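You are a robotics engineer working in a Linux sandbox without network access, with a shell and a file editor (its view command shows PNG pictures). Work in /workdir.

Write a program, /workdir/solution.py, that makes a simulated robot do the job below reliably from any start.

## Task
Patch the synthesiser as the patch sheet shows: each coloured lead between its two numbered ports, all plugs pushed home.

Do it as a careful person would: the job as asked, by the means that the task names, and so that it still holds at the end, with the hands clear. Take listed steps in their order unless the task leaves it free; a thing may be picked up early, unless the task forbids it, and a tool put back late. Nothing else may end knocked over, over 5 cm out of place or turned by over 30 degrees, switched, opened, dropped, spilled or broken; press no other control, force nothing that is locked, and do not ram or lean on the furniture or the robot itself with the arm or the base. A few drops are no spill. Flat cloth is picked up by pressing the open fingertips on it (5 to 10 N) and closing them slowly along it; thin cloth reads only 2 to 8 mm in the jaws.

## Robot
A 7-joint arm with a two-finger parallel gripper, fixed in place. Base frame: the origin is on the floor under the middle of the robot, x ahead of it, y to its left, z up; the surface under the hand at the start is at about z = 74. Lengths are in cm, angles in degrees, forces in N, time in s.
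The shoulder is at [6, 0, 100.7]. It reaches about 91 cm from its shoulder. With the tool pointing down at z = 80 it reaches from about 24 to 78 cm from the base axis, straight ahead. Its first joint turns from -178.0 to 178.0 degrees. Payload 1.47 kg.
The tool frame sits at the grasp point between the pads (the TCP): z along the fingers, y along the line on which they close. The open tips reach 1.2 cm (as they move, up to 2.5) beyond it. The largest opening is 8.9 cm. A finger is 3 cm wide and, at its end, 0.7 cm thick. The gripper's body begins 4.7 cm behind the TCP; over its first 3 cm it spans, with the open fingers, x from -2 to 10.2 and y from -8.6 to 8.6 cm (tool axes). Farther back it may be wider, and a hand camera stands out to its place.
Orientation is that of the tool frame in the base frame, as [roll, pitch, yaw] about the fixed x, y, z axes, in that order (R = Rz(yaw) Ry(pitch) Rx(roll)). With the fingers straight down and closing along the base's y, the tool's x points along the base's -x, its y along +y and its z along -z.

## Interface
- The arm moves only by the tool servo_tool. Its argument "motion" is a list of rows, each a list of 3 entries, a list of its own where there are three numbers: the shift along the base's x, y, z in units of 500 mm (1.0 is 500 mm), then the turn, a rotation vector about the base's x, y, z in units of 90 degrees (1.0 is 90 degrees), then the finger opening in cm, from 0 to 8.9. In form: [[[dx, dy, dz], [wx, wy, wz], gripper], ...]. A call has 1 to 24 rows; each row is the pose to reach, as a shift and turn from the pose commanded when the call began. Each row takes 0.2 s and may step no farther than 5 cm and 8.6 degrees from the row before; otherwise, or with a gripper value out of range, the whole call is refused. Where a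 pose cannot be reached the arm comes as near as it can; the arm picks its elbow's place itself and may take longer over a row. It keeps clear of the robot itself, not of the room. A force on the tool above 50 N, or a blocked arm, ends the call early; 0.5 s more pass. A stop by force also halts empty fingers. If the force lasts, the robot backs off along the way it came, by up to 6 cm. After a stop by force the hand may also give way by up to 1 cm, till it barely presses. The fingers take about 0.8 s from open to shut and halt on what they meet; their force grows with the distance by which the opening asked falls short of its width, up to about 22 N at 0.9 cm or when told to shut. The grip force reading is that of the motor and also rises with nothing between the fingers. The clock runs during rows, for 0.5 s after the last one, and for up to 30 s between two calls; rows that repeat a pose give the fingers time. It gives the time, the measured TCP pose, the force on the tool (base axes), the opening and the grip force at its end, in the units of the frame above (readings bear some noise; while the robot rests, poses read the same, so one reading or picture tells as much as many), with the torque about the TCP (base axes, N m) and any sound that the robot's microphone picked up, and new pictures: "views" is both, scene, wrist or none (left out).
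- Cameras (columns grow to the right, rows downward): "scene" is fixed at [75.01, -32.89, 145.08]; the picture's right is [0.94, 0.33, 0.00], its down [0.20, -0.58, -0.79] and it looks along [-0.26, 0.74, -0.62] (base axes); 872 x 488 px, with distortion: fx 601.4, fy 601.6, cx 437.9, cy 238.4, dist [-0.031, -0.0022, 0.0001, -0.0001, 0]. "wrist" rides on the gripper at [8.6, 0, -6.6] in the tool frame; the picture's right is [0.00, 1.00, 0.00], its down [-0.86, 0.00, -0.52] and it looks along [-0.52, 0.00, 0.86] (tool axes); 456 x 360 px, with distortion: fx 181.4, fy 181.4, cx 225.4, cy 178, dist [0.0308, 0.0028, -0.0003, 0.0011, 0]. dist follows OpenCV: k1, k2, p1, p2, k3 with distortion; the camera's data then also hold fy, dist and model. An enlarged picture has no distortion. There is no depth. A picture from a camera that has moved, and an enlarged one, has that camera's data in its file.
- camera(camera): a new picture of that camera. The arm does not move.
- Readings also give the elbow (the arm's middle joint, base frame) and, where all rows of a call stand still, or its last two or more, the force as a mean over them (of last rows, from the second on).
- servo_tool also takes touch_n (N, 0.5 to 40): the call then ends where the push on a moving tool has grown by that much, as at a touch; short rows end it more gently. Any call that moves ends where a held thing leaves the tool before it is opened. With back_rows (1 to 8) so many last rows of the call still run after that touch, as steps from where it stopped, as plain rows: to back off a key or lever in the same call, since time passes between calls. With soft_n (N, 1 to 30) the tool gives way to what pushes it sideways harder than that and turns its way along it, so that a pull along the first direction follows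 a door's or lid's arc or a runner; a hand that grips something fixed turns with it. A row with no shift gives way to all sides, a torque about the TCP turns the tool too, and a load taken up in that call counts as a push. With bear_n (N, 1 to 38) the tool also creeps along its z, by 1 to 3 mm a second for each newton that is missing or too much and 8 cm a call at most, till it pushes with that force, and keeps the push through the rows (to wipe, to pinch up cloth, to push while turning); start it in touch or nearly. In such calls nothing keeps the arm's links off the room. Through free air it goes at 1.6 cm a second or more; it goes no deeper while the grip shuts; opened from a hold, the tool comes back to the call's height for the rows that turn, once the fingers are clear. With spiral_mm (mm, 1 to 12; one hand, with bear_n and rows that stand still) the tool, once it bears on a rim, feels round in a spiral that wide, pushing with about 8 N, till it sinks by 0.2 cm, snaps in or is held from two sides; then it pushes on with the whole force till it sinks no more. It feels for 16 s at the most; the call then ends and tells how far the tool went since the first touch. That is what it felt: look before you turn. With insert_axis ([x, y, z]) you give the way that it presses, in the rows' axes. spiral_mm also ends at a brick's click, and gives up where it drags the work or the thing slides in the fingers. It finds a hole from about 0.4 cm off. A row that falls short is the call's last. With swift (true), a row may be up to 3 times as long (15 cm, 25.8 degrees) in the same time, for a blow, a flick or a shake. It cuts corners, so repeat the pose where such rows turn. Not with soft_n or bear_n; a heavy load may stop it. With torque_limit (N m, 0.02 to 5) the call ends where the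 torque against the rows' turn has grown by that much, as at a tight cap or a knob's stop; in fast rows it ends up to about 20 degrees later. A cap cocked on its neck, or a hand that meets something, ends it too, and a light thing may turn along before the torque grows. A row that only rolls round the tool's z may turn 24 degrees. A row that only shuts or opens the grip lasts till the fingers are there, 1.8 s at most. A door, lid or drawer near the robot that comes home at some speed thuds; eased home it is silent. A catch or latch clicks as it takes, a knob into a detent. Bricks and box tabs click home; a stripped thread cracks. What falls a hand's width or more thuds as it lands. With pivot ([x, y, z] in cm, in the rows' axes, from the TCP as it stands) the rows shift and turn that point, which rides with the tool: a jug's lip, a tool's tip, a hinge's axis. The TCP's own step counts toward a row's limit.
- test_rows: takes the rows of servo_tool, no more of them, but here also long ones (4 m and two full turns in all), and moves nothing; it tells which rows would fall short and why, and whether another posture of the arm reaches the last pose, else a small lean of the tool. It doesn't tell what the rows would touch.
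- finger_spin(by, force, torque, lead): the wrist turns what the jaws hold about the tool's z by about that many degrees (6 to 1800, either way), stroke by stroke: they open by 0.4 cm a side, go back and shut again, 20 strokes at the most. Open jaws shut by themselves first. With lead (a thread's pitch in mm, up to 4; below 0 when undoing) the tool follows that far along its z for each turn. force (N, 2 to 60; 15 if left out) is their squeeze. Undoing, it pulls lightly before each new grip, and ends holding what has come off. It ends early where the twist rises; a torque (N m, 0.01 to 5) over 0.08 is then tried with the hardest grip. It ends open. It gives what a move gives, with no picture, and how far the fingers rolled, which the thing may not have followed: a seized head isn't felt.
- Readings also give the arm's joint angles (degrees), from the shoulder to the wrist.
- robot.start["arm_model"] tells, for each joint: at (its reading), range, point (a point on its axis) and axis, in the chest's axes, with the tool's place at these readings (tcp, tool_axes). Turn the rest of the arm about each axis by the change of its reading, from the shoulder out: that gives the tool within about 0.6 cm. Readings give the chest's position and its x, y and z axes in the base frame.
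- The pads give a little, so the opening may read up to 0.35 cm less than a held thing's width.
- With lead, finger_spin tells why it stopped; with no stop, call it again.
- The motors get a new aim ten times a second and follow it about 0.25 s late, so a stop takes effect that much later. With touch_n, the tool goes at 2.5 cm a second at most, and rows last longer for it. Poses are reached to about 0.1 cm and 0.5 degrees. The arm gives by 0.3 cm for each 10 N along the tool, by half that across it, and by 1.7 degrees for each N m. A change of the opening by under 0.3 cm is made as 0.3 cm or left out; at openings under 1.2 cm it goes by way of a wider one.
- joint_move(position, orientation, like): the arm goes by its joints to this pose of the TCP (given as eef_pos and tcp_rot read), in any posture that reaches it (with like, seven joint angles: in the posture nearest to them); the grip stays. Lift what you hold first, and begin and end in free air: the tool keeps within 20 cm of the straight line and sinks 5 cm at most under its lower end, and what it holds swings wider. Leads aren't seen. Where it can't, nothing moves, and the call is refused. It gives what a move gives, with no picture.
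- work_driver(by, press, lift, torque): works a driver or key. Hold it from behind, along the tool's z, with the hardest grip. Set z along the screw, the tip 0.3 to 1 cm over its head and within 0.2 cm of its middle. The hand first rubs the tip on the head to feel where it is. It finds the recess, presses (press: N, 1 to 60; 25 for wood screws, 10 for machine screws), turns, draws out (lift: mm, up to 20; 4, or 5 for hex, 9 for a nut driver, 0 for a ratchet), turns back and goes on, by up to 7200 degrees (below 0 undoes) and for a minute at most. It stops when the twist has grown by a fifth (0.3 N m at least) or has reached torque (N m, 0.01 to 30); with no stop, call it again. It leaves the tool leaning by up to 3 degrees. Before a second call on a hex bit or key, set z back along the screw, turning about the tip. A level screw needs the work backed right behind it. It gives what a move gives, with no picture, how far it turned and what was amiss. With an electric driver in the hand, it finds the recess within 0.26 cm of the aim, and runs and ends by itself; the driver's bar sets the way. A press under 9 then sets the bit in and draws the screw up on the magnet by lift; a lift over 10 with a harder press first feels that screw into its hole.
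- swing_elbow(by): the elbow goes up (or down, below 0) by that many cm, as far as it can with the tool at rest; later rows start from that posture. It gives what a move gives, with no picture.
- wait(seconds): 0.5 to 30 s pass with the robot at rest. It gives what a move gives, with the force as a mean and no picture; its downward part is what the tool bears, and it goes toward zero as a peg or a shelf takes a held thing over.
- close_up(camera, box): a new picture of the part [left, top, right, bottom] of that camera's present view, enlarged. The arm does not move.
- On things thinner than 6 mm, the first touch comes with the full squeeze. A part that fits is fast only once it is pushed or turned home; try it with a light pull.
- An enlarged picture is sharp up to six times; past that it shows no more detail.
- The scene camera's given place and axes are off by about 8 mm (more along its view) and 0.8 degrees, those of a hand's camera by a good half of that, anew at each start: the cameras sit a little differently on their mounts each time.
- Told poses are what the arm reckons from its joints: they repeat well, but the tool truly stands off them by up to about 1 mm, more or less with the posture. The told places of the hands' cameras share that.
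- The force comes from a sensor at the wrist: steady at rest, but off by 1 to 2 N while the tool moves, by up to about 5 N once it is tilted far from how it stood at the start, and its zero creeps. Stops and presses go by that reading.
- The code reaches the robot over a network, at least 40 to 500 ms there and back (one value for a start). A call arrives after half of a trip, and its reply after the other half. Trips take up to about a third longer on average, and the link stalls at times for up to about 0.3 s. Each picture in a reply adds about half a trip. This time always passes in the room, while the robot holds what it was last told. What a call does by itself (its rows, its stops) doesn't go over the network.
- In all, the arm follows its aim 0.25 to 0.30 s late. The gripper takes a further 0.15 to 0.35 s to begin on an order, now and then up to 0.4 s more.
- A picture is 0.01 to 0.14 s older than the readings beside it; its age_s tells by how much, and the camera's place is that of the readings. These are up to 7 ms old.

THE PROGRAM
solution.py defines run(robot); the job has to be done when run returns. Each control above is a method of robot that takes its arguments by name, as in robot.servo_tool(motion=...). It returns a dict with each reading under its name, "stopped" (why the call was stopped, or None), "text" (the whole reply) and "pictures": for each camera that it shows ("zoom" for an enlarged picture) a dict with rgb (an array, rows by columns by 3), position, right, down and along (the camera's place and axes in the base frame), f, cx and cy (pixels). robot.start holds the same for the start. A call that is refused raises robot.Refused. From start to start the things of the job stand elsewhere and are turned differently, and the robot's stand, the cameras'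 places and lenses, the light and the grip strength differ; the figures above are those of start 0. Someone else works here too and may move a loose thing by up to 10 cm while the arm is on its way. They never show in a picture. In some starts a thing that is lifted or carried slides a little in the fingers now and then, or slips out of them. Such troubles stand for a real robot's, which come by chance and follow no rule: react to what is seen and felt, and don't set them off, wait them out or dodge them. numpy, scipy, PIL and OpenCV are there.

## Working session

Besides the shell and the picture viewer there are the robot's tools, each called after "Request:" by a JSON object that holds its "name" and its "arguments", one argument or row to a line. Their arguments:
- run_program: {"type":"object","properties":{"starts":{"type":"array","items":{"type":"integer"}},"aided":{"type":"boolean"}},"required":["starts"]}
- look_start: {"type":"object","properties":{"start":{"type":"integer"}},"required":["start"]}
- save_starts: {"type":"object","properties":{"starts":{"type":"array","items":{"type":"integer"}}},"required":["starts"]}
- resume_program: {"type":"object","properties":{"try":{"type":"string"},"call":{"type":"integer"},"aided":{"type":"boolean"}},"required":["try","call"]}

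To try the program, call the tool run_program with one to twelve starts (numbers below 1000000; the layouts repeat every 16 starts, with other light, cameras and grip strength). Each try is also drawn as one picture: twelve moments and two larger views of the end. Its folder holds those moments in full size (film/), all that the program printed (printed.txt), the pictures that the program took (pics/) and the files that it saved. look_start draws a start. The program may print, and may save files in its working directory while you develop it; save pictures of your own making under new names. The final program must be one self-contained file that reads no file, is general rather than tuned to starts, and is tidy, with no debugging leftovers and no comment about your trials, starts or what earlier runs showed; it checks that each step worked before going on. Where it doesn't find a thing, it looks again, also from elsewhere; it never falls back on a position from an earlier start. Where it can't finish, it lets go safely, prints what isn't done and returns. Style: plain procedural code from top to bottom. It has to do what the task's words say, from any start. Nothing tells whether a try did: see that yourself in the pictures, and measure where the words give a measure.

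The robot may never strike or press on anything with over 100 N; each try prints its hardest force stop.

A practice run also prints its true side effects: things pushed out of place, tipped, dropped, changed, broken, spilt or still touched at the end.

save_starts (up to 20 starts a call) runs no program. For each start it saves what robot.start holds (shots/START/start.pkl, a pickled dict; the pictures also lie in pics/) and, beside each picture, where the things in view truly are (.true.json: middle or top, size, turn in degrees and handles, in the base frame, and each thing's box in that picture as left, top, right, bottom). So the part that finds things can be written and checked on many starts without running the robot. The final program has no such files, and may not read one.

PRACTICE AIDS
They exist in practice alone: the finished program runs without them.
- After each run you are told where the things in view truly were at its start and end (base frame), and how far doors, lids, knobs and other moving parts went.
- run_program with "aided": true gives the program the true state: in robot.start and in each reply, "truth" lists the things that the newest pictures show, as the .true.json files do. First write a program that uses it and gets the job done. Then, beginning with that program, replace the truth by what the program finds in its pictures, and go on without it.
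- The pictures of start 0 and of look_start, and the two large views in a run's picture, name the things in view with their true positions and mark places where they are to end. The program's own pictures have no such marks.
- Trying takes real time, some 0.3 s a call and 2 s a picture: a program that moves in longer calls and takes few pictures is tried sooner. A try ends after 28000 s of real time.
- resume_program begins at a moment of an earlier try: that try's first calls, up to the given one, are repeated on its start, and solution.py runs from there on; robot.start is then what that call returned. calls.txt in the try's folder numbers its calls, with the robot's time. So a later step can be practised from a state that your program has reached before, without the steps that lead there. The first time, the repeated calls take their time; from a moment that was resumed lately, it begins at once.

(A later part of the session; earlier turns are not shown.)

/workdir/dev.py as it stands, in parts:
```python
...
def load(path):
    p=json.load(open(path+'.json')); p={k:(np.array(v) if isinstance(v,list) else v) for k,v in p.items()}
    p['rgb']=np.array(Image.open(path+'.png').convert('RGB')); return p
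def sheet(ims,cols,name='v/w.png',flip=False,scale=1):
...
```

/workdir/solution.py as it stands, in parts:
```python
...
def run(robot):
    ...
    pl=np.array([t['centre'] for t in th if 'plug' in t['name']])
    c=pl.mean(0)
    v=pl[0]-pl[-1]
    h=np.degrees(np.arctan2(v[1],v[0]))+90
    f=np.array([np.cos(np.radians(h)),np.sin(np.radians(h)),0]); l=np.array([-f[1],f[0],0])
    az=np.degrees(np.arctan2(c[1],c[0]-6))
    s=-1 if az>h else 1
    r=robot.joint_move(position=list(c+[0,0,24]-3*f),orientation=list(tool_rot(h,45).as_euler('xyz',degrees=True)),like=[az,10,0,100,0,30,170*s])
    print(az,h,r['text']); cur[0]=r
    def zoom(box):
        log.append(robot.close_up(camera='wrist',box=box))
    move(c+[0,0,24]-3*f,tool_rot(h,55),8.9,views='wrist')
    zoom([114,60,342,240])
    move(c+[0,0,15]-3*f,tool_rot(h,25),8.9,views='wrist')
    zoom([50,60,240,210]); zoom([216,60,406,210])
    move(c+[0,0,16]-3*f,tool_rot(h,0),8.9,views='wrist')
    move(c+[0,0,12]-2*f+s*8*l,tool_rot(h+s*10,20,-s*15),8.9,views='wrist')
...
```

Request:
{"name": "run_program", "arguments": {
  "starts": [0,1,2,3,4,5,6,7],
  "aided": true
}}

```text
start 0: the program ran to its end; ended at 18 s after 10 calls; force stops 0; side effects: none; picture: runs/003_start0/film.png
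truly, at the start (base frame, cm): orange synth lead middle [61.2, 13.5, 74.7]; orange synth plug middle [70.2, 18.9, 74.9], turned 131.0 degrees; orange synth plug middle [67.8, 21.7, 74.9], turned 131.0 degrees; white synth lead middle [56.3, 19.0, 74.7]; white synth plug middle [65.3, 24.4, 74.9], turned 131.0 degrees; white synth plug middle [62.9, 27.2, 74.9], turned 131.0 degrees; blue synth lead middle [51.4, 24.6, 74.7]; blue synth plug middle [60.5, 30.0, 74.9], turned 131.0 degrees; blue synth plug middle [58.0, 32.8, 74.9], turned 131.0 degrees; pink synth lead middle [46.5, 30.2, 74.7]; pink synth plug middle [55.6, 35.6, 74.9], turned 131.0 degrees; pink synth plug middle [53.2, 38.4, 74.9], turned 131.0 degrees; purple synth lead middle [41.7, 35.8, 74.7]; purple synth plug middle [50.7, 41.2, 74.9], turned 131.0 degrees; purple synth plug middle [48.3, 44.0, 74.9], turned 131.0 degrees
truly, at the end (base frame, cm): orange synth lead middle [61.2, 13.5, 74.7]; orange synth plug middle [70.2, 18.9, 74.9], turned 131.0 degrees; orange synth plug middle [67.8, 21.7, 74.9], turned 131.0 degrees; white synth lead middle [56.3, 19.0, 74.7]; white synth plug middle [65.3, 24.4, 74.9], turned 131.0 degrees; white synth plug middle [62.9, 27.2, 74.9], turned 131.0 degrees; blue synth lead middle [51.4, 24.6, 74.7]; blue synth plug middle [60.5, 30.0, 74.9], turned 131.0 degrees; blue synth plug middle [58.0, 32.8, 74.9], turned 131.0 degrees; pink synth lead middle [46.5, 30.2, 74.7]; pink synth plug middle [55.6, 35.6, 74.9], turned 131.0 degrees; pink synth plug middle [53.2, 38.4, 74.9], turned 131.0 degrees; purple synth lead middle [41.7, 35.8, 74.7]; purple synth plug middle [50.7, 41.2, 74.9], turned 131.0 degrees; purple synth plug middle [48.3, 44.0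, 74.9], turned 131.0 degrees; lead board middle [53.4, 26.4, 74.2], turned 131.0 degrees
30.542600167113218 41.10502183129313 clock: 5.4
eef_pos: [57.03, 29.43, 98.91]
tcp_rot: [-179.9, 45.2, -138.6]
force: [0.0, 0.3, 0.0]
torque: [-0.04, 0.01, -0.02]
grip_width: 8.88
grasp_force: 0.0
joint angles: [13.0, 2.8, 20.5, 128.3, 48.6, 6.3, 125.3]
elbow: [11.7, 3.17, 129.69]
chest position: [0.0, 0.0, 100.7]
chest axes: [[1.0, 0.0, 0.0], [0.0, 1.0, 0.0], [0.0, 0.0, 1.0]]
None 6.8 [-0.05  0.01  0.05] [10.2, 4.5, 25.7, 122.3, 107.6, 3.2, 68.1]
None 8.9 [ 0.01 -0.03 -0.05] [26.3, 13.9, 3.3, 120.9, 12.1, 21.3, 157.7]
None 11.2 [ 0.   -0.02  0.06] [30.9, 25.5, -1.2, 92.5, 0.7, 61.9, 168.4]
None 13.0 [-0.04 -0.   -0.04] [62.8, 19.0, -24.2, 120.9, -8.7, 19.1, 175.2]
None 15.1 [-0.06  0.16 -0.03] [20.0, 30.1, -0.3, 94.8, 27.2, 55.2, 109.2]
None 17.3 [ 0.09 -0.04 -0.01] [42.4, 33.4, -14.1, 98.4, 14.6, 39.7, 159.9]

start 1: the program ran to its end; ended at 13 s after 10 calls; force stops 0; side effects: none; picture: runs/003_start1/film.png
truly, at the start (base frame, cm): orange synth lead middle [60.9, -1.7, 74.7]; orange synth plug middle [69.5, 4.3, 74.9], turned 135.0 degrees; orange synth plug middle [66.9, 6.9, 74.9], turned 135.0 degrees; white synth lead middle [55.7, 3.4, 74.7]; white synth plug middle [64.3, 9.5, 74.9], turned 135.0 degrees; white synth plug middle [61.7, 12.1, 74.9], turned 135.0 degrees; blue synth lead middle [50.4, 8.7, 74.7]; blue synth plug middle [59.1, 14.7, 74.9], turned 135.0 degrees; blue synth plug middle [56.5, 17.4, 74.9], turned 135.0 degrees; pink synth lead middle [45.2, 14.0, 74.7]; pink synth plug middle [53.8, 20.0, 74.9], turned 135.0 degrees; pink synth plug middle [51.2, 22.6, 74.9], turned 135.0 degrees; purple synth lead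 middle [40.0, 19.2, 74.7]; purple synth plug middle [48.6, 25.2, 74.9], turned 135.0 degrees; purple synth plug middle [46.0, 27.8, 74.9], turned 135.0 degrees; lead board middle [52.3, 10.6, 74.2], turned 135.0 degrees
truly, at the end (base frame, cm): orange synth lead middle [60.9, -1.7, 74.7]; orange synth plug middle [69.5, 4.3, 74.9], turned 135.0 degrees; orange synth plug middle [66.9, 6.9, 74.9], turned 135.0 degrees; white synth lead middle [55.7, 3.4, 74.7]; white synth plug middle [64.3, 9.5, 74.9], turned 135.0 degrees; white synth plug middle [61.7, 12.1, 74.9], turned 135.0 degrees; blue synth lead middle [50.4, 8.7, 74.7]; blue synth plug middle [59.1, 14.7, 74.9], turned 135.0 degrees; blue synth plug middle [56.5, 17.4, 74.9], turned 135.0 degrees; pink synth lead middle [45.2, 14.0, 74.7]; pink synth plug middle [53.8, 20.0, 74.9], turned 135.0 degrees; pink synth plug middle [51.2, 22.6, 74.9], turned 135.0 degrees; purple synth lead middle [40.0, 19.2, 74.7]; purple synth plug middle [48.6, 25.2, 74.9], turned 135.0 degrees; purple synth plug middle [46.0, 27.8, 74.9], turned 135.0 degrees; lead board middle [52.3, 10.6, 74.2], turned 135.0 degrees
17.227879642398342 45.0 clock: 2.9
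eef_pos: [55.59, 13.99, 98.92]
tcp_rot: [-179.9, 44.9, -134.9]
force: [-0.4, 0.4, 0.6]
torque: [-0.05, 0.04, -0.1]
grip_width: 8.88
grasp_force: 0.2
joint angles: [67.3, -17.4, -52.8, 139.9, 38.7, 15.3, 111.6]
elbow: [7.6, -6.9, 129.61]
chest position: [0.02, -0.01, 100.69]
chest axes: [[1.0, 0.0, 0.0], [0.0, 1.0, -0.0001], [0.0, 0.0001, 1.0]]
None 4.0 [ 0.05 -0.05 -0.05] [84.5, -30.8, -66.8, 143.5, 50.4, 2.1, 93.4]
None 5.7 [-0.04 -0.1  -0.06] [74.0, 6.0, -61.0, 132.5, 40.2, 28.1, 116.2]
None 7.3 [0.06 0.01 0.11] [73.1, 24.7, -64.4, 110.7, 25.4, 60.7, 132.7]
None 8.9 [-0.02  0.02 -0.06] [102.4, 7.1, -75.1, 143.3, 16.6, 10.8, 135.4]
None 10.7 [-0.    0.08  0.02] [42.5, 31.3, -45.6, 101.8, 46.5, 70.2, 79.4]
None 12.7 [-0.07 -0.02  0.05] [66.4, 33.0, -54.5, 114.9, 46.8, 44.5, 119.7]

start 2: the program ran to its end; ended at 19 s after 10 calls; force stops 0; side effects: none; picture: runs/003_start2/film.png
truly, at the start (base frame, cm): orange synth lead middle [56.5, 11.4, 74.7]; orange synth plug middle [65.2, 17.3, 74.9], turned 134.0 degrees; orange synth plug middle [62.6, 20.0, 74.9], turned 134.0 degrees; white synth lead middle [51.3, 16.7, 74.7]; white synth plug middle [60.0, 22.6, 74.9], turned 134.0 degrees; white synth plug middle [57.4, 25.3, 74.9], turned 134.0 degrees; blue synth lead middle [46.1, 22.0, 74.7]; blue synth plug middle [54.8, 27.9, 74.9], turned 134.0 degrees; blue synth plug middle [52.2, 30.6, 74.9], turned 134.0 degrees; pink synth lead middle [40.9, 27.3, 74.7]; pink synth plug middle [49.7, 33.2, 74.9], turned 134.0 degrees; pink synth plug middle [47.1, 35.9, 74.9], turned 134.0 degrees; purple synth lead middle [35.8, 32.6, 74.7]; purple synth plug middle [44.5, 38.5, 74.9], turned 134.0 degrees; purple synth plug middle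 [41.9, 41.2, 74.9], turned 134.0 degrees; lead board middle [48.0, 23.9, 74.2], turned 134.0 degrees
truly, at the end (base frame, cm): orange synth lead middle [56.5, 11.4, 74.7]; orange synth plug middle [65.2, 17.3, 74.9], turned 134.0 degrees; orange synth plug middle [62.6, 20.0, 74.9], turned 134.0 degrees; white synth lead middle [51.3, 16.7, 74.7]; white synth plug middle [60.0, 22.6, 74.9], turned 134.0 degrees; white synth plug middle [57.4, 25.3, 74.9], turned 134.0 degrees; blue synth lead middle [46.1, 22.0, 74.7]; blue synth plug middle [54.8, 27.9, 74.9], turned 134.0 degrees; blue synth plug middle [52.2, 30.6, 74.9], turned 134.0 degrees; pink synth lead middle [40.9, 27.3, 74.7]; pink synth plug middle [49.7, 33.2, 74.9], turned 134.0 degrees; pink synth plug middle [47.1, 35.9, 74.9], turned 134.0 degrees; purple synth lead middle [35.8, 32.6, 74.7]; purple synth plug middle [44.5, 38.5, 74.9], turned 134.0 degrees; purple synth plug middle [41.9, 41.2, 74.9], turned 134.0 degrees; lead board middle [48.0, 23.9, 74.2], turned 134.0 degrees
31.60279495703399 44.271703046923584 clock: 6.2
eef_pos: [51.34, 27.12, 98.87]
tcp_rot: [-179.7, 45.0, -135.4]
force: [-0.7, -3.2, -0.6]
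torque: [0.39, -0.13, 0.19]
grip_width: 8.89
grasp_force: 0.2
joint angles: [67.2, -10.4, -32.8, 141.3, 40.5, 4.1, 128.7]
elbow: [8.3, -2.0, 130.31]
chest position: [-0.02, 0.0, 100.72]
chest axes: [[1.0, 0.0, 0.0], [0.0, 1.0, 0.0], [0.0, 0.0, 1.0]]
None 8.1 [0.1  0.09 0.11] [113.3, -28.3, -69.7, 142.3, 59.5, -19.0, 101.0]
None 10.1 [-0.1   0.03 -0.09] [74.4, 5.7, -43.5, 133.2, 27.7, 20.2, 143.4]
None 12.8 [ 0.11 -0.11  0.05] [71.5, 19.6, -45.3, 108.4, 16.5, 58.4, 155.0]
None 14.5 [-0.04  0.06 -0.05] [94.7, 12.7, -53.0, 134.9, -2.2, 14.8, 169.3]
None 16.5 [ 0.04  0.   -0.02] [45.4, 23.2, -29.1, 108.2, 40.9, 57.3, 96.5]
None 18.7 [ 0.02 -0.04  0.  ] [67.1, 28.6, -38.6, 112.9, 32.6, 38.4, 144.4]

start 3: the program ran to its end; ended at 16 s after 10 calls; force stops 0; side effects: none; picture: runs/003_start3/film.png
truly, at the start (base frame, cm): orange synth lead middle [44.3, 36.8, 74.7]; orange synth plug middle [46.2, 47.2, 74.9], turned 180.0 degrees; orange synth plug middle [42.5, 47.2, 74.9], turned 180.0 degrees; white synth lead middle [36.9, 36.8, 74.7]; white synth plug middle [38.8, 47.2, 74.9], turned 180.0 degrees; white synth plug middle [35.1, 47.2, 74.9], turned 180.0 degrees; blue synth lead middle [29.5, 36.8, 74.7]; blue synth plug middle [31.4, 47.2, 74.9], turned 180.0 degrees; blue synth plug middle [27.7, 47.2, 74.9], turned 180.0 degrees; pink synth lead middle [22.1, 36.8, 74.7]; pink synth plug middle [24.0, 47.2, 74.9], turned 180.0 degrees; pink synth plug middle [20.3, 47.2, 74.9], turned 180.0 degrees; purple synth lead middle [14.7, 36.8, 74.7]; purple synth plug middle [16.6, 47.2, 74.9], turned 180.0 degrees; purple synth plug middle [12.9, 47.2, 74.9], turned 180.0 degrees; patchable synthesiser middle [21.9, 67.7, 77.9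], turned -1.0 degrees
truly, at the end (base frame, cm): orange synth lead middle [44.3, 36.8, 74.7]; orange synth plug middle [46.2, 47.2, 74.9], turned 180.0 degrees; orange synth plug middle [42.5, 47.2, 74.9], turned 180.0 degrees; white synth lead middle [36.9, 36.8, 74.7]; white synth plug middle [38.8, 47.2, 74.9], turned 180.0 degrees; white synth plug middle [35.1, 47.2, 74.9], turned 180.0 degrees; blue synth lead middle [29.5, 36.8, 74.7]; blue synth plug middle [31.4, 47.2, 74.9], turned 180.0 degrees; blue synth plug middle [27.7, 47.2, 74.9], turned 180.0 degrees; pink synth lead middle [22.1, 36.8, 74.7]; pink synth plug middle [24.0, 47.2, 74.9], turned 180.0 degrees; pink synth plug middle [20.3, 47.2, 74.9], turned 180.0 degrees; purple synth lead middle [14.7, 36.8, 74.7]; purple synth plug middle [16.6, 47.2, 74.9], turned 180.0 degrees; purple synth plug middle [12.9, 47.2, 74.9], turned 180.0 degrees; lead board middle [29.5, 39.5, 74.2], turned 180.0 degrees
63.48352513982336 90.0 clock: 5.0
eef_pos: [29.56, 44.16, 98.84]
tcp_rot: [179.9, 45.1, -90.2]
force: [0.0, 0.3, 0.4]
torque: [-0.02, 0.0, 0.02]
grip_width: 8.88
grasp_force: 0.1
joint angles: [106.4, -19.4, -45.6, 143.4, 38.7, 14.0, 112.9]
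elbow: [11.4, -4.9, 129.61]
chest position: [-0.0, -0.02, 100.71]
chest axes: [[1.0, 0.0, 0.0], [0.0, 1.0, 0.0], [0.0, 0.0, 1.0]]
None 6.0 [ 0.05 -0.04 -0.02] [125.3, -31.4, -61.1, 146.7, 51.4, 0.6, 94.2]
None 8.0 [-0.02  0.02  0.02] [106.5, 0.2, -46.4, 136.5, 31.2, 24.4, 123.6]
None 9.9 [-0.01  0.    0.1 ] [108.5, 14.0, -49.5, 115.1, 12.7, 56.5, 142.9]
None 11.5 [-0.09  0.08 -0.09] [117.1, -0.6, -47.0, 145.7, -16.3, 10.6, 162.3]
None 13.6 [ 0.12 -0.02  0.05] [87.8, 27.2, -43.5, 106.3, 44.3, 67.3, 80.8]
None 15.6 [-0.07  0.02  0.05] [111.7, 28.4, -51.7, 118.7, 42.3, 40.9, 123.5]

start 4: the program ran to its end; ended at 19 s after 10 calls; force stops 0; side effects: none; picture: runs/003_start4/film.png
truly, at the start (base frame, cm): orange synth lead middle [53.8, 5.3, 74.7]; orange synth plug middle [62.5, 11.3, 74.9], turned 135.0 degrees; orange synth plug middle [59.9, 14.0, 74.9], turned 135.0 degrees; white synth lead middle [48.6, 10.5, 74.7]; white synth plug middle [57.2, 16.6, 74.9], turned 135.0 degrees; white synth plug middle [54.6, 19.2, 74.9], turned 135.0 degrees; blue synth lead middle [43.3, 15.8, 74.7]; blue synth plug middle [52.0, 21.8, 74.9], turned 135.0 degrees; blue synth plug middle [49.4, 24.4, 74.9], turned 135.0 degrees; pink synth lead middle [38.1, 21.0, 74.7]; pink synth plug middle [46.8, 27.0, 74.9], turned 135.0 degrees; pink synth plug middle [44.2, 29.7, 74.9], turned 135.0 degrees; purple synth lead middle [32.9, 26.3, 74.7]; purple synth plug middle [41.5, 32.3, 74.9], turned 135.0 degrees; purple synth plug middle [38.9, 34.9, 74.9], turned 135.0 degrees; lead board middle [45.3, 17.7, 74.2], turned 135.0 degrees
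truly, at the end (base frame, cm): orange synth lead middle [53.8, 5.3, 74.7]; orange synth plug middle [62.5, 11.3, 74.9], turned 135.0 degrees; orange synth plug middle [59.9, 14.0, 74.9], turned 135.0 degrees; white synth lead middle [48.6, 10.5, 74.7]; white synth plug middle [57.2, 16.6, 74.9], turned 135.0 degrees; white synth plug middle [54.6, 19.2, 74.9], turned 135.0 degrees; blue synth lead middle [43.3, 15.8, 74.7]; blue synth plug middle [52.0, 21.8, 74.9], turned 135.0 degrees; blue synth plug middle [49.4, 24.4, 74.9], turned 135.0 degrees; pink synth lead middle [38.1, 21.0, 74.7]; pink synth plug middle [46.8, 27.0, 74.9], turned 135.0 degrees; pink synth plug middle [44.2, 29.7, 74.9], turned 135.0 degrees; purple synth lead middle [32.9, 26.3, 74.7]; purple synth plug middle [41.5, 32.3, 74.9], turned 135.0 degrees; purple synth plug middle [38.9, 34.9, 74.9], turned 135.0 degrees; lead board middle [45.3, 17.7, 74.2], turned 135.0 degrees
27.349178369327863 45.0 clock: 5.6
eef_pos: [48.57, 21.01, 98.9]
tcp_rot: [179.9, 45.2, -134.9]
force: [-0.2, -0.3, -0.2]
torque: [0.05, -0.04, 0.01]
grip_width: 8.89
grasp_force: 0.1
joint angles: [47.6, -20.7, -19.6, 149.9, 45.3, 9.0, 119.0]
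elbow: [3.4, -5.39, 129.9]
chest position: [-0.01, 0.03, 100.72]
chest axes: [[1.0, 0.0, 0.0], [0.0, 1.0, 0.0], [0.0, 0.0, 1.0]]
None 7.0 [-0.04 -0.06 -0.04] [88.7, -34.4, -52.2, 150.9, 68.8, -13.7, 88.1]
None 9.2 [0.04 0.   0.06] [36.0, -5.3, -10.4, 143.7, 22.5, 19.2, 140.7]
None 11.6 [-0.04  0.05 -0.01] [34.0, 4.9, -7.7, 121.1, 0.4, 54.3, 161.3]
None 14.8 [0.01 0.01 0.  ] [135.5, 21.1, -92.2, 145.7, 40.5, 15.6, 132.0]
None 16.8 [0.02 0.03 0.02] [66.8, 24.0, -58.4, 116.7, 49.0, 63.5, 83.9]
None 18.9 [ 0.1  -0.1  -0.01] [89.1, 32.3, -65.3, 123.6, 50.7, 42.5, 126.8]

start 5: the program ran to its end; ended at 18 s after 10 calls; force stops 0; side effects: none; picture: runs/003_start5/film.png
truly, at the start (base frame, cm): orange synth lead middle [60.9, -1.7, 74.7]; orange synth plug middle [69.5, 4.3, 74.9], turned 135.0 degrees; orange synth plug middle [66.9, 6.9, 74.9], turned 135.0 degrees; white synth lead middle [55.7, 3.4, 74.7]; white synth plug middle [64.3, 9.5, 74.9], turned 135.0 degrees; white synth plug middle [61.7, 12.1, 74.9], turned 135.0 degrees; blue synth lead middle [50.4, 8.7, 74.7]; blue synth plug middle [59.1, 14.7, 74.9], turned 135.0 degrees; blue synth plug middle [56.5, 17.4, 74.9], turned 135.0 degrees; pink synth lead middle [45.2, 14.0, 74.7]; pink synth plug middle [53.8, 20.0, 74.9], turned 135.0 degrees; pink synth plug middle [51.2, 22.6, 74.9], turned 135.0 degrees; purple synth lead middle [40.0, 19.2, 74.7]; purple synth plug middle [48.6, 25.2, 74.9], turned 135.0 degrees; purple synth plug middle [46.0, 27.8, 74.9], turned 135.0 degrees
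truly, at the end (base frame, cm): orange synth lead middle [60.9, -1.7, 74.7]; orange synth plug middle [69.5, 4.3, 74.9], turned 135.0 degrees; orange synth plug middle [66.9, 6.9, 74.9], turned 135.0 degrees; white synth lead middle [55.7, 3.4, 74.7]; white synth plug middle [64.3, 9.5, 74.9], turned 135.0 degrees; white synth plug middle [61.7, 12.1, 74.9], turned 135.0 degrees; blue synth lead middle [50.4, 8.7, 74.7]; blue synth plug middle [59.1, 14.7, 74.9], turned 135.0 degrees; blue synth plug middle [56.5, 17.4, 74.9], turned 135.0 degrees; pink synth lead middle [45.2, 14.0, 74.7]; pink synth plug middle [53.8, 20.0, 74.9], turned 135.0 degrees; pink synth plug middle [51.2, 22.6, 74.9], turned 135.0 degrees; purple synth lead middle [40.0, 19.2, 74.7]; purple synth plug middle [48.6, 25.2, 74.9], turned 135.0 degrees; purple synth plug middle [46.0, 27.8, 74.9], turned 135.0 degrees; lead board middle [52.3, 10.6, 74.2], turned 135.0 degrees
17.227879642398342 45.0 clock: 2.9
eef_pos: [55.63, 13.94, 98.86]
tcp_rot: [179.8, 45.2, -135.3]
force: [1.0, 0.3, -0.3]
torque: [-0.02, 0.09, 0.06]
grip_width: 8.87
grasp_force: 0.1
joint angles: [68.3, -17.7, -53.7, 140.1, 39.1, 14.9, 111.3]
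elbow: [7.7, -7.12, 129.61]
chest position: [0.02, -0.01, 100.69]
chest axes: [[1.0, 0.0, 0.0], [0.0, 1.0, 0.0], [0.0, 0.0, 1.0]]
None 4.3 [ 0.01 -0.01 -0.02] [83.8, -30.1, -66.1, 143.6, 49.4, 2.2, 94.6]
None 7.3 [-0.03  0.01 -0.01] [75.1, 6.3, -62.1, 132.2, 40.7, 28.8, 115.7]
None 10.7 [0.06 0.07 0.08] [72.8, 24.6, -64.0, 110.6, 25.3, 60.7, 132.9]
None 12.7 [-0.04 -0.14 -0.06] [103.8, 7.0, -76.7, 143.9, 15.1, 10.0, 137.1]
None 15.1 [0.03 0.22 0.12] [42.1, 31.5, -45.3, 101.2, 46.4, 70.9, 79.2]
None 17.7 [-0.07 -0.18 -0.07] [66.3, 33.1, -54.5, 115.1, 47.3, 44.4, 119.3]

start 6: the program ran to its end; ended at 16 s after 10 calls; force stops 0; side effects: none; picture: runs/003_start6/film.png
truly, at the start (base frame, cm): orange synth lead middle [60.9, 12.4, 74.7]; orange synth plug middle [69.5, 18.4, 74.9], turned 135.0 degrees; orange synth plug middle [66.9, 21.0, 74.9], turned 135.0 degrees; white synth lead middle [55.7, 17.6, 74.7]; white synth plug middle [64.3, 23.7, 74.9], turned 135.0 degrees; white synth plug middle [61.7, 26.3, 74.9], turned 135.0 degrees; blue synth lead middle [50.4, 22.9, 74.7]; blue synth plug middle [59.1, 28.9, 74.9], turned 135.0 degrees; blue synth plug middle [56.5, 31.5, 74.9], turned 135.0 degrees; pink synth lead middle [45.2, 28.1, 74.7]; pink synth plug middle [53.8, 34.1, 74.9], turned 135.0 degrees; pink synth plug middle [51.2, 36.7, 74.9], turned 135.0 degrees; purple synth lead middle [40.0, 33.3, 74.7]; purple synth plug middle [48.6, 39.4, 74.9], turned 135.0 degrees; purple synth plug middle [46.0, 42.0, 74.9], turned 135.0 degrees; lead board middle [52.3, 24.7, 74.2], turned 135.0 degrees
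truly, at the end (base frame, cm): orange synth lead middle [60.9, 12.4, 74.7]; orange synth plug middle [69.5, 18.4, 74.9], turned 135.0 degrees; orange synth plug middle [66.9, 21.0, 74.9], turned 135.0 degrees; white synth lead middle [55.7, 17.6, 74.7]; white synth plug middle [64.3, 23.7, 74.9], turned 135.0 degrees; white synth plug middle [61.7, 26.3, 74.9], turned 135.0 degrees; blue synth lead middle [50.4, 22.9, 74.7]; blue synth plug middle [59.1, 28.9, 74.9], turned 135.0 degrees; blue synth plug middle [56.5, 31.5, 74.9], turned 135.0 degrees; pink synth lead middle [45.2, 28.1, 74.7]; pink synth plug middle [53.8, 34.1, 74.9], turned 135.0 degrees; pink synth plug middle [51.2, 36.7, 74.9], turned 135.0 degrees; purple synth lead middle [40.0, 33.3, 74.7]; purple synth plug middle [48.6, 39.4, 74.9], turned 135.0 degrees; purple synth plug middle [46.0, 42.0, 74.9], turned 135.0 degrees; lead board middle [52.3, 24.7, 74.2], turned 135.0 degrees
30.261942931975586 44.87835309252238 clock: 5.8
eef_pos: [55.61, 28.03, 98.9]
tcp_rot: [179.8, 45.0, -135.2]
force: [-0.1, 0.1, 0.2]
torque: [-0.03, 0.0, -0.02]
grip_width: 8.88
grasp_force: 0.0
joint angles: [28.2, -0.7, 3.5, 130.3, 57.2, 11.2, 113.9]
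elbow: [10.2, 2.58, 130.1]
chest position: [0.01, 0.01, 100.71]
chest axes: [[1.0, 0.0, 0.0], [0.0, 1.0, 0.0], [0.0, 0.0, 1.0]]
None 6.9 [ 0.03  0.04 -0.05] [28.9, 0.2, 3.8, 127.6, 102.2, 10.0, 70.5]
None 8.6 [ 0.03 -0.02  0.05] [34.5, 10.9, -5.7, 124.3, 21.2, 21.8, 146.0]
None 10.3 [-0.03 -0.03  0.  ] [38.5, 22.2, -10.5, 98.0, 4.5, 60.2, 161.7]
None 11.9 [-0.05  0.05 -0.03] [52.2, 13.9, -14.1, 126.6, -16.6, 17.0, 176.6]
None 13.7 [0.02 0.07 0.  ] [13.9, 28.5, 6.0, 97.3, 23.7, 55.5, 107.1]
None 15.6 [ 0.02 -0.04  0.08] [36.5, 29.3, -7.4, 104.0, 10.0, 37.2, 158.1]

start 7: the program ran to its end; ended at 16 s after 10 calls; force stops 0; side effects: none; picture: runs/003_start7/film.png
truly, at the start (base frame, cm): orange synth lead middle [60.9, -1.7, 74.7]; orange synth plug middle [69.5, 4.3, 74.9], turned 135.0 degrees; orange synth plug middle [66.9, 6.9, 74.9], turned 135.0 degrees; white synth lead middle [55.7, 3.4, 74.7]; white synth plug middle [64.3, 9.5, 74.9], turned 135.0 degrees; white synth plug middle [61.7, 12.1, 74.9], turned 135.0 degrees; blue synth lead middle [50.4, 8.7, 74.7]; blue synth plug middle [59.1, 14.7, 74.9], turned 135.0 degrees; blue synth plug middle [56.5, 17.4, 74.9], turned 135.0 degrees; pink synth lead middle [45.2, 14.0, 74.7]; pink synth plug middle [53.8, 20.0, 74.9], turned 135.0 degrees; pink synth plug middle [51.2, 22.6, 74.9], turned 135.0 degrees; purple synth lead middle [40.0, 19.2, 74.7]; purple synth plug middle [48.6, 25.2, 74.9], turned 135.0 degrees; purple synth plug middle [46.0, 27.8, 74.9], turned 135.0 degrees
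truly, at the end (base frame, cm): orange synth lead middle [60.9, -1.7, 74.7]; orange synth plug middle [69.5, 4.3, 74.9], turned 135.0 degrees; orange synth plug middle [66.9, 6.9, 74.9], turned 135.0 degrees; white synth lead middle [55.7, 3.4, 74.7]; white synth plug middle [64.3, 9.5, 74.9], turned 135.0 degrees; white synth plug middle [61.7, 12.1, 74.9], turned 135.0 degrees; blue synth lead middle [50.4, 8.7, 74.7]; blue synth plug middle [59.1, 14.7, 74.9], turned 135.0 degrees; blue synth plug middle [56.5, 17.4, 74.9], turned 135.0 degrees; pink synth lead middle [45.2, 14.0, 74.7]; pink synth plug middle [53.8, 20.0, 74.9], turned 135.0 degrees; pink synth plug middle [51.2, 22.6, 74.9], turned 135.0 degrees; purple synth lead middle [40.0, 19.2, 74.7]; purple synth plug middle [48.6, 25.2, 74.9], turned 135.0 degrees; purple synth plug middle [46.0, 27.8, 74.9], turned 135.0 degrees; lead board middle [52.3, 10.6, 74.2], turned 135.0 degrees
17.227879642398342 45.0 clock: 3.0
eef_pos: [55.64, 13.91, 98.91]
tcp_rot: [-179.9, 44.8, -135.2]
force: [0.1, 0.0, 1.3]
torque: [-0.11, 0.12, 0.01]
grip_width: 8.88
grasp_force: 0.2
joint angles: [67.7, -17.5, -53.2, 140.0, 37.8, 15.0, 112.5]
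elbow: [7.69, -6.99, 129.59]
chest position: [-0.01, -0.01, 100.71]
chest axes: [[1.0, 0.0, 0.0], [0.0, 1.0, 0.0], [0.0, 0.0, 1.0]]
None 4.2 [ 0.    0.03 -0.03] [85.0, -31.5, -67.2, 143.7, 49.1, 1.6, 94.2]
None 6.7 [ 0.04 -0.06 -0.04] [74.6, 6.7, -61.9, 131.8, 40.5, 29.2, 116.1]
None 9.4 [-0.04 -0.01  0.02] [73.2, 24.4, -64.3, 111.1, 25.2, 60.2, 132.9]
None 11.3 [-0.05  0.03  0.03] [103.8, 6.9, -76.6, 143.5, 15.2, 10.6, 136.5]
None 13.5 [-0.    0.13  0.04] [41.9, 31.3, -45.1, 101.6, 46.5, 70.4, 79.5]
None 15.7 [ 0.04 -0.2   0.05] [66.2, 33.1, -54.4, 114.7, 46.3, 44.5, 120.0]
```

```bash
cd /workdir; sed -i "s/^        print(r\['stopped'\].*$//; s/print(az,h,r\['text'\]); //" solution.py; python3 -c "
from dev import *
ims=[]
for s in (0,3):
  L=pickle.load(open(f'runs/003_start{s}/log.pkl','rb'))
  ims+=[p['rgb'] for r in L for p in r['pictures'].values()][:8]
sheet(ims,4,flip=True)
"
```

```text
(no output)
```

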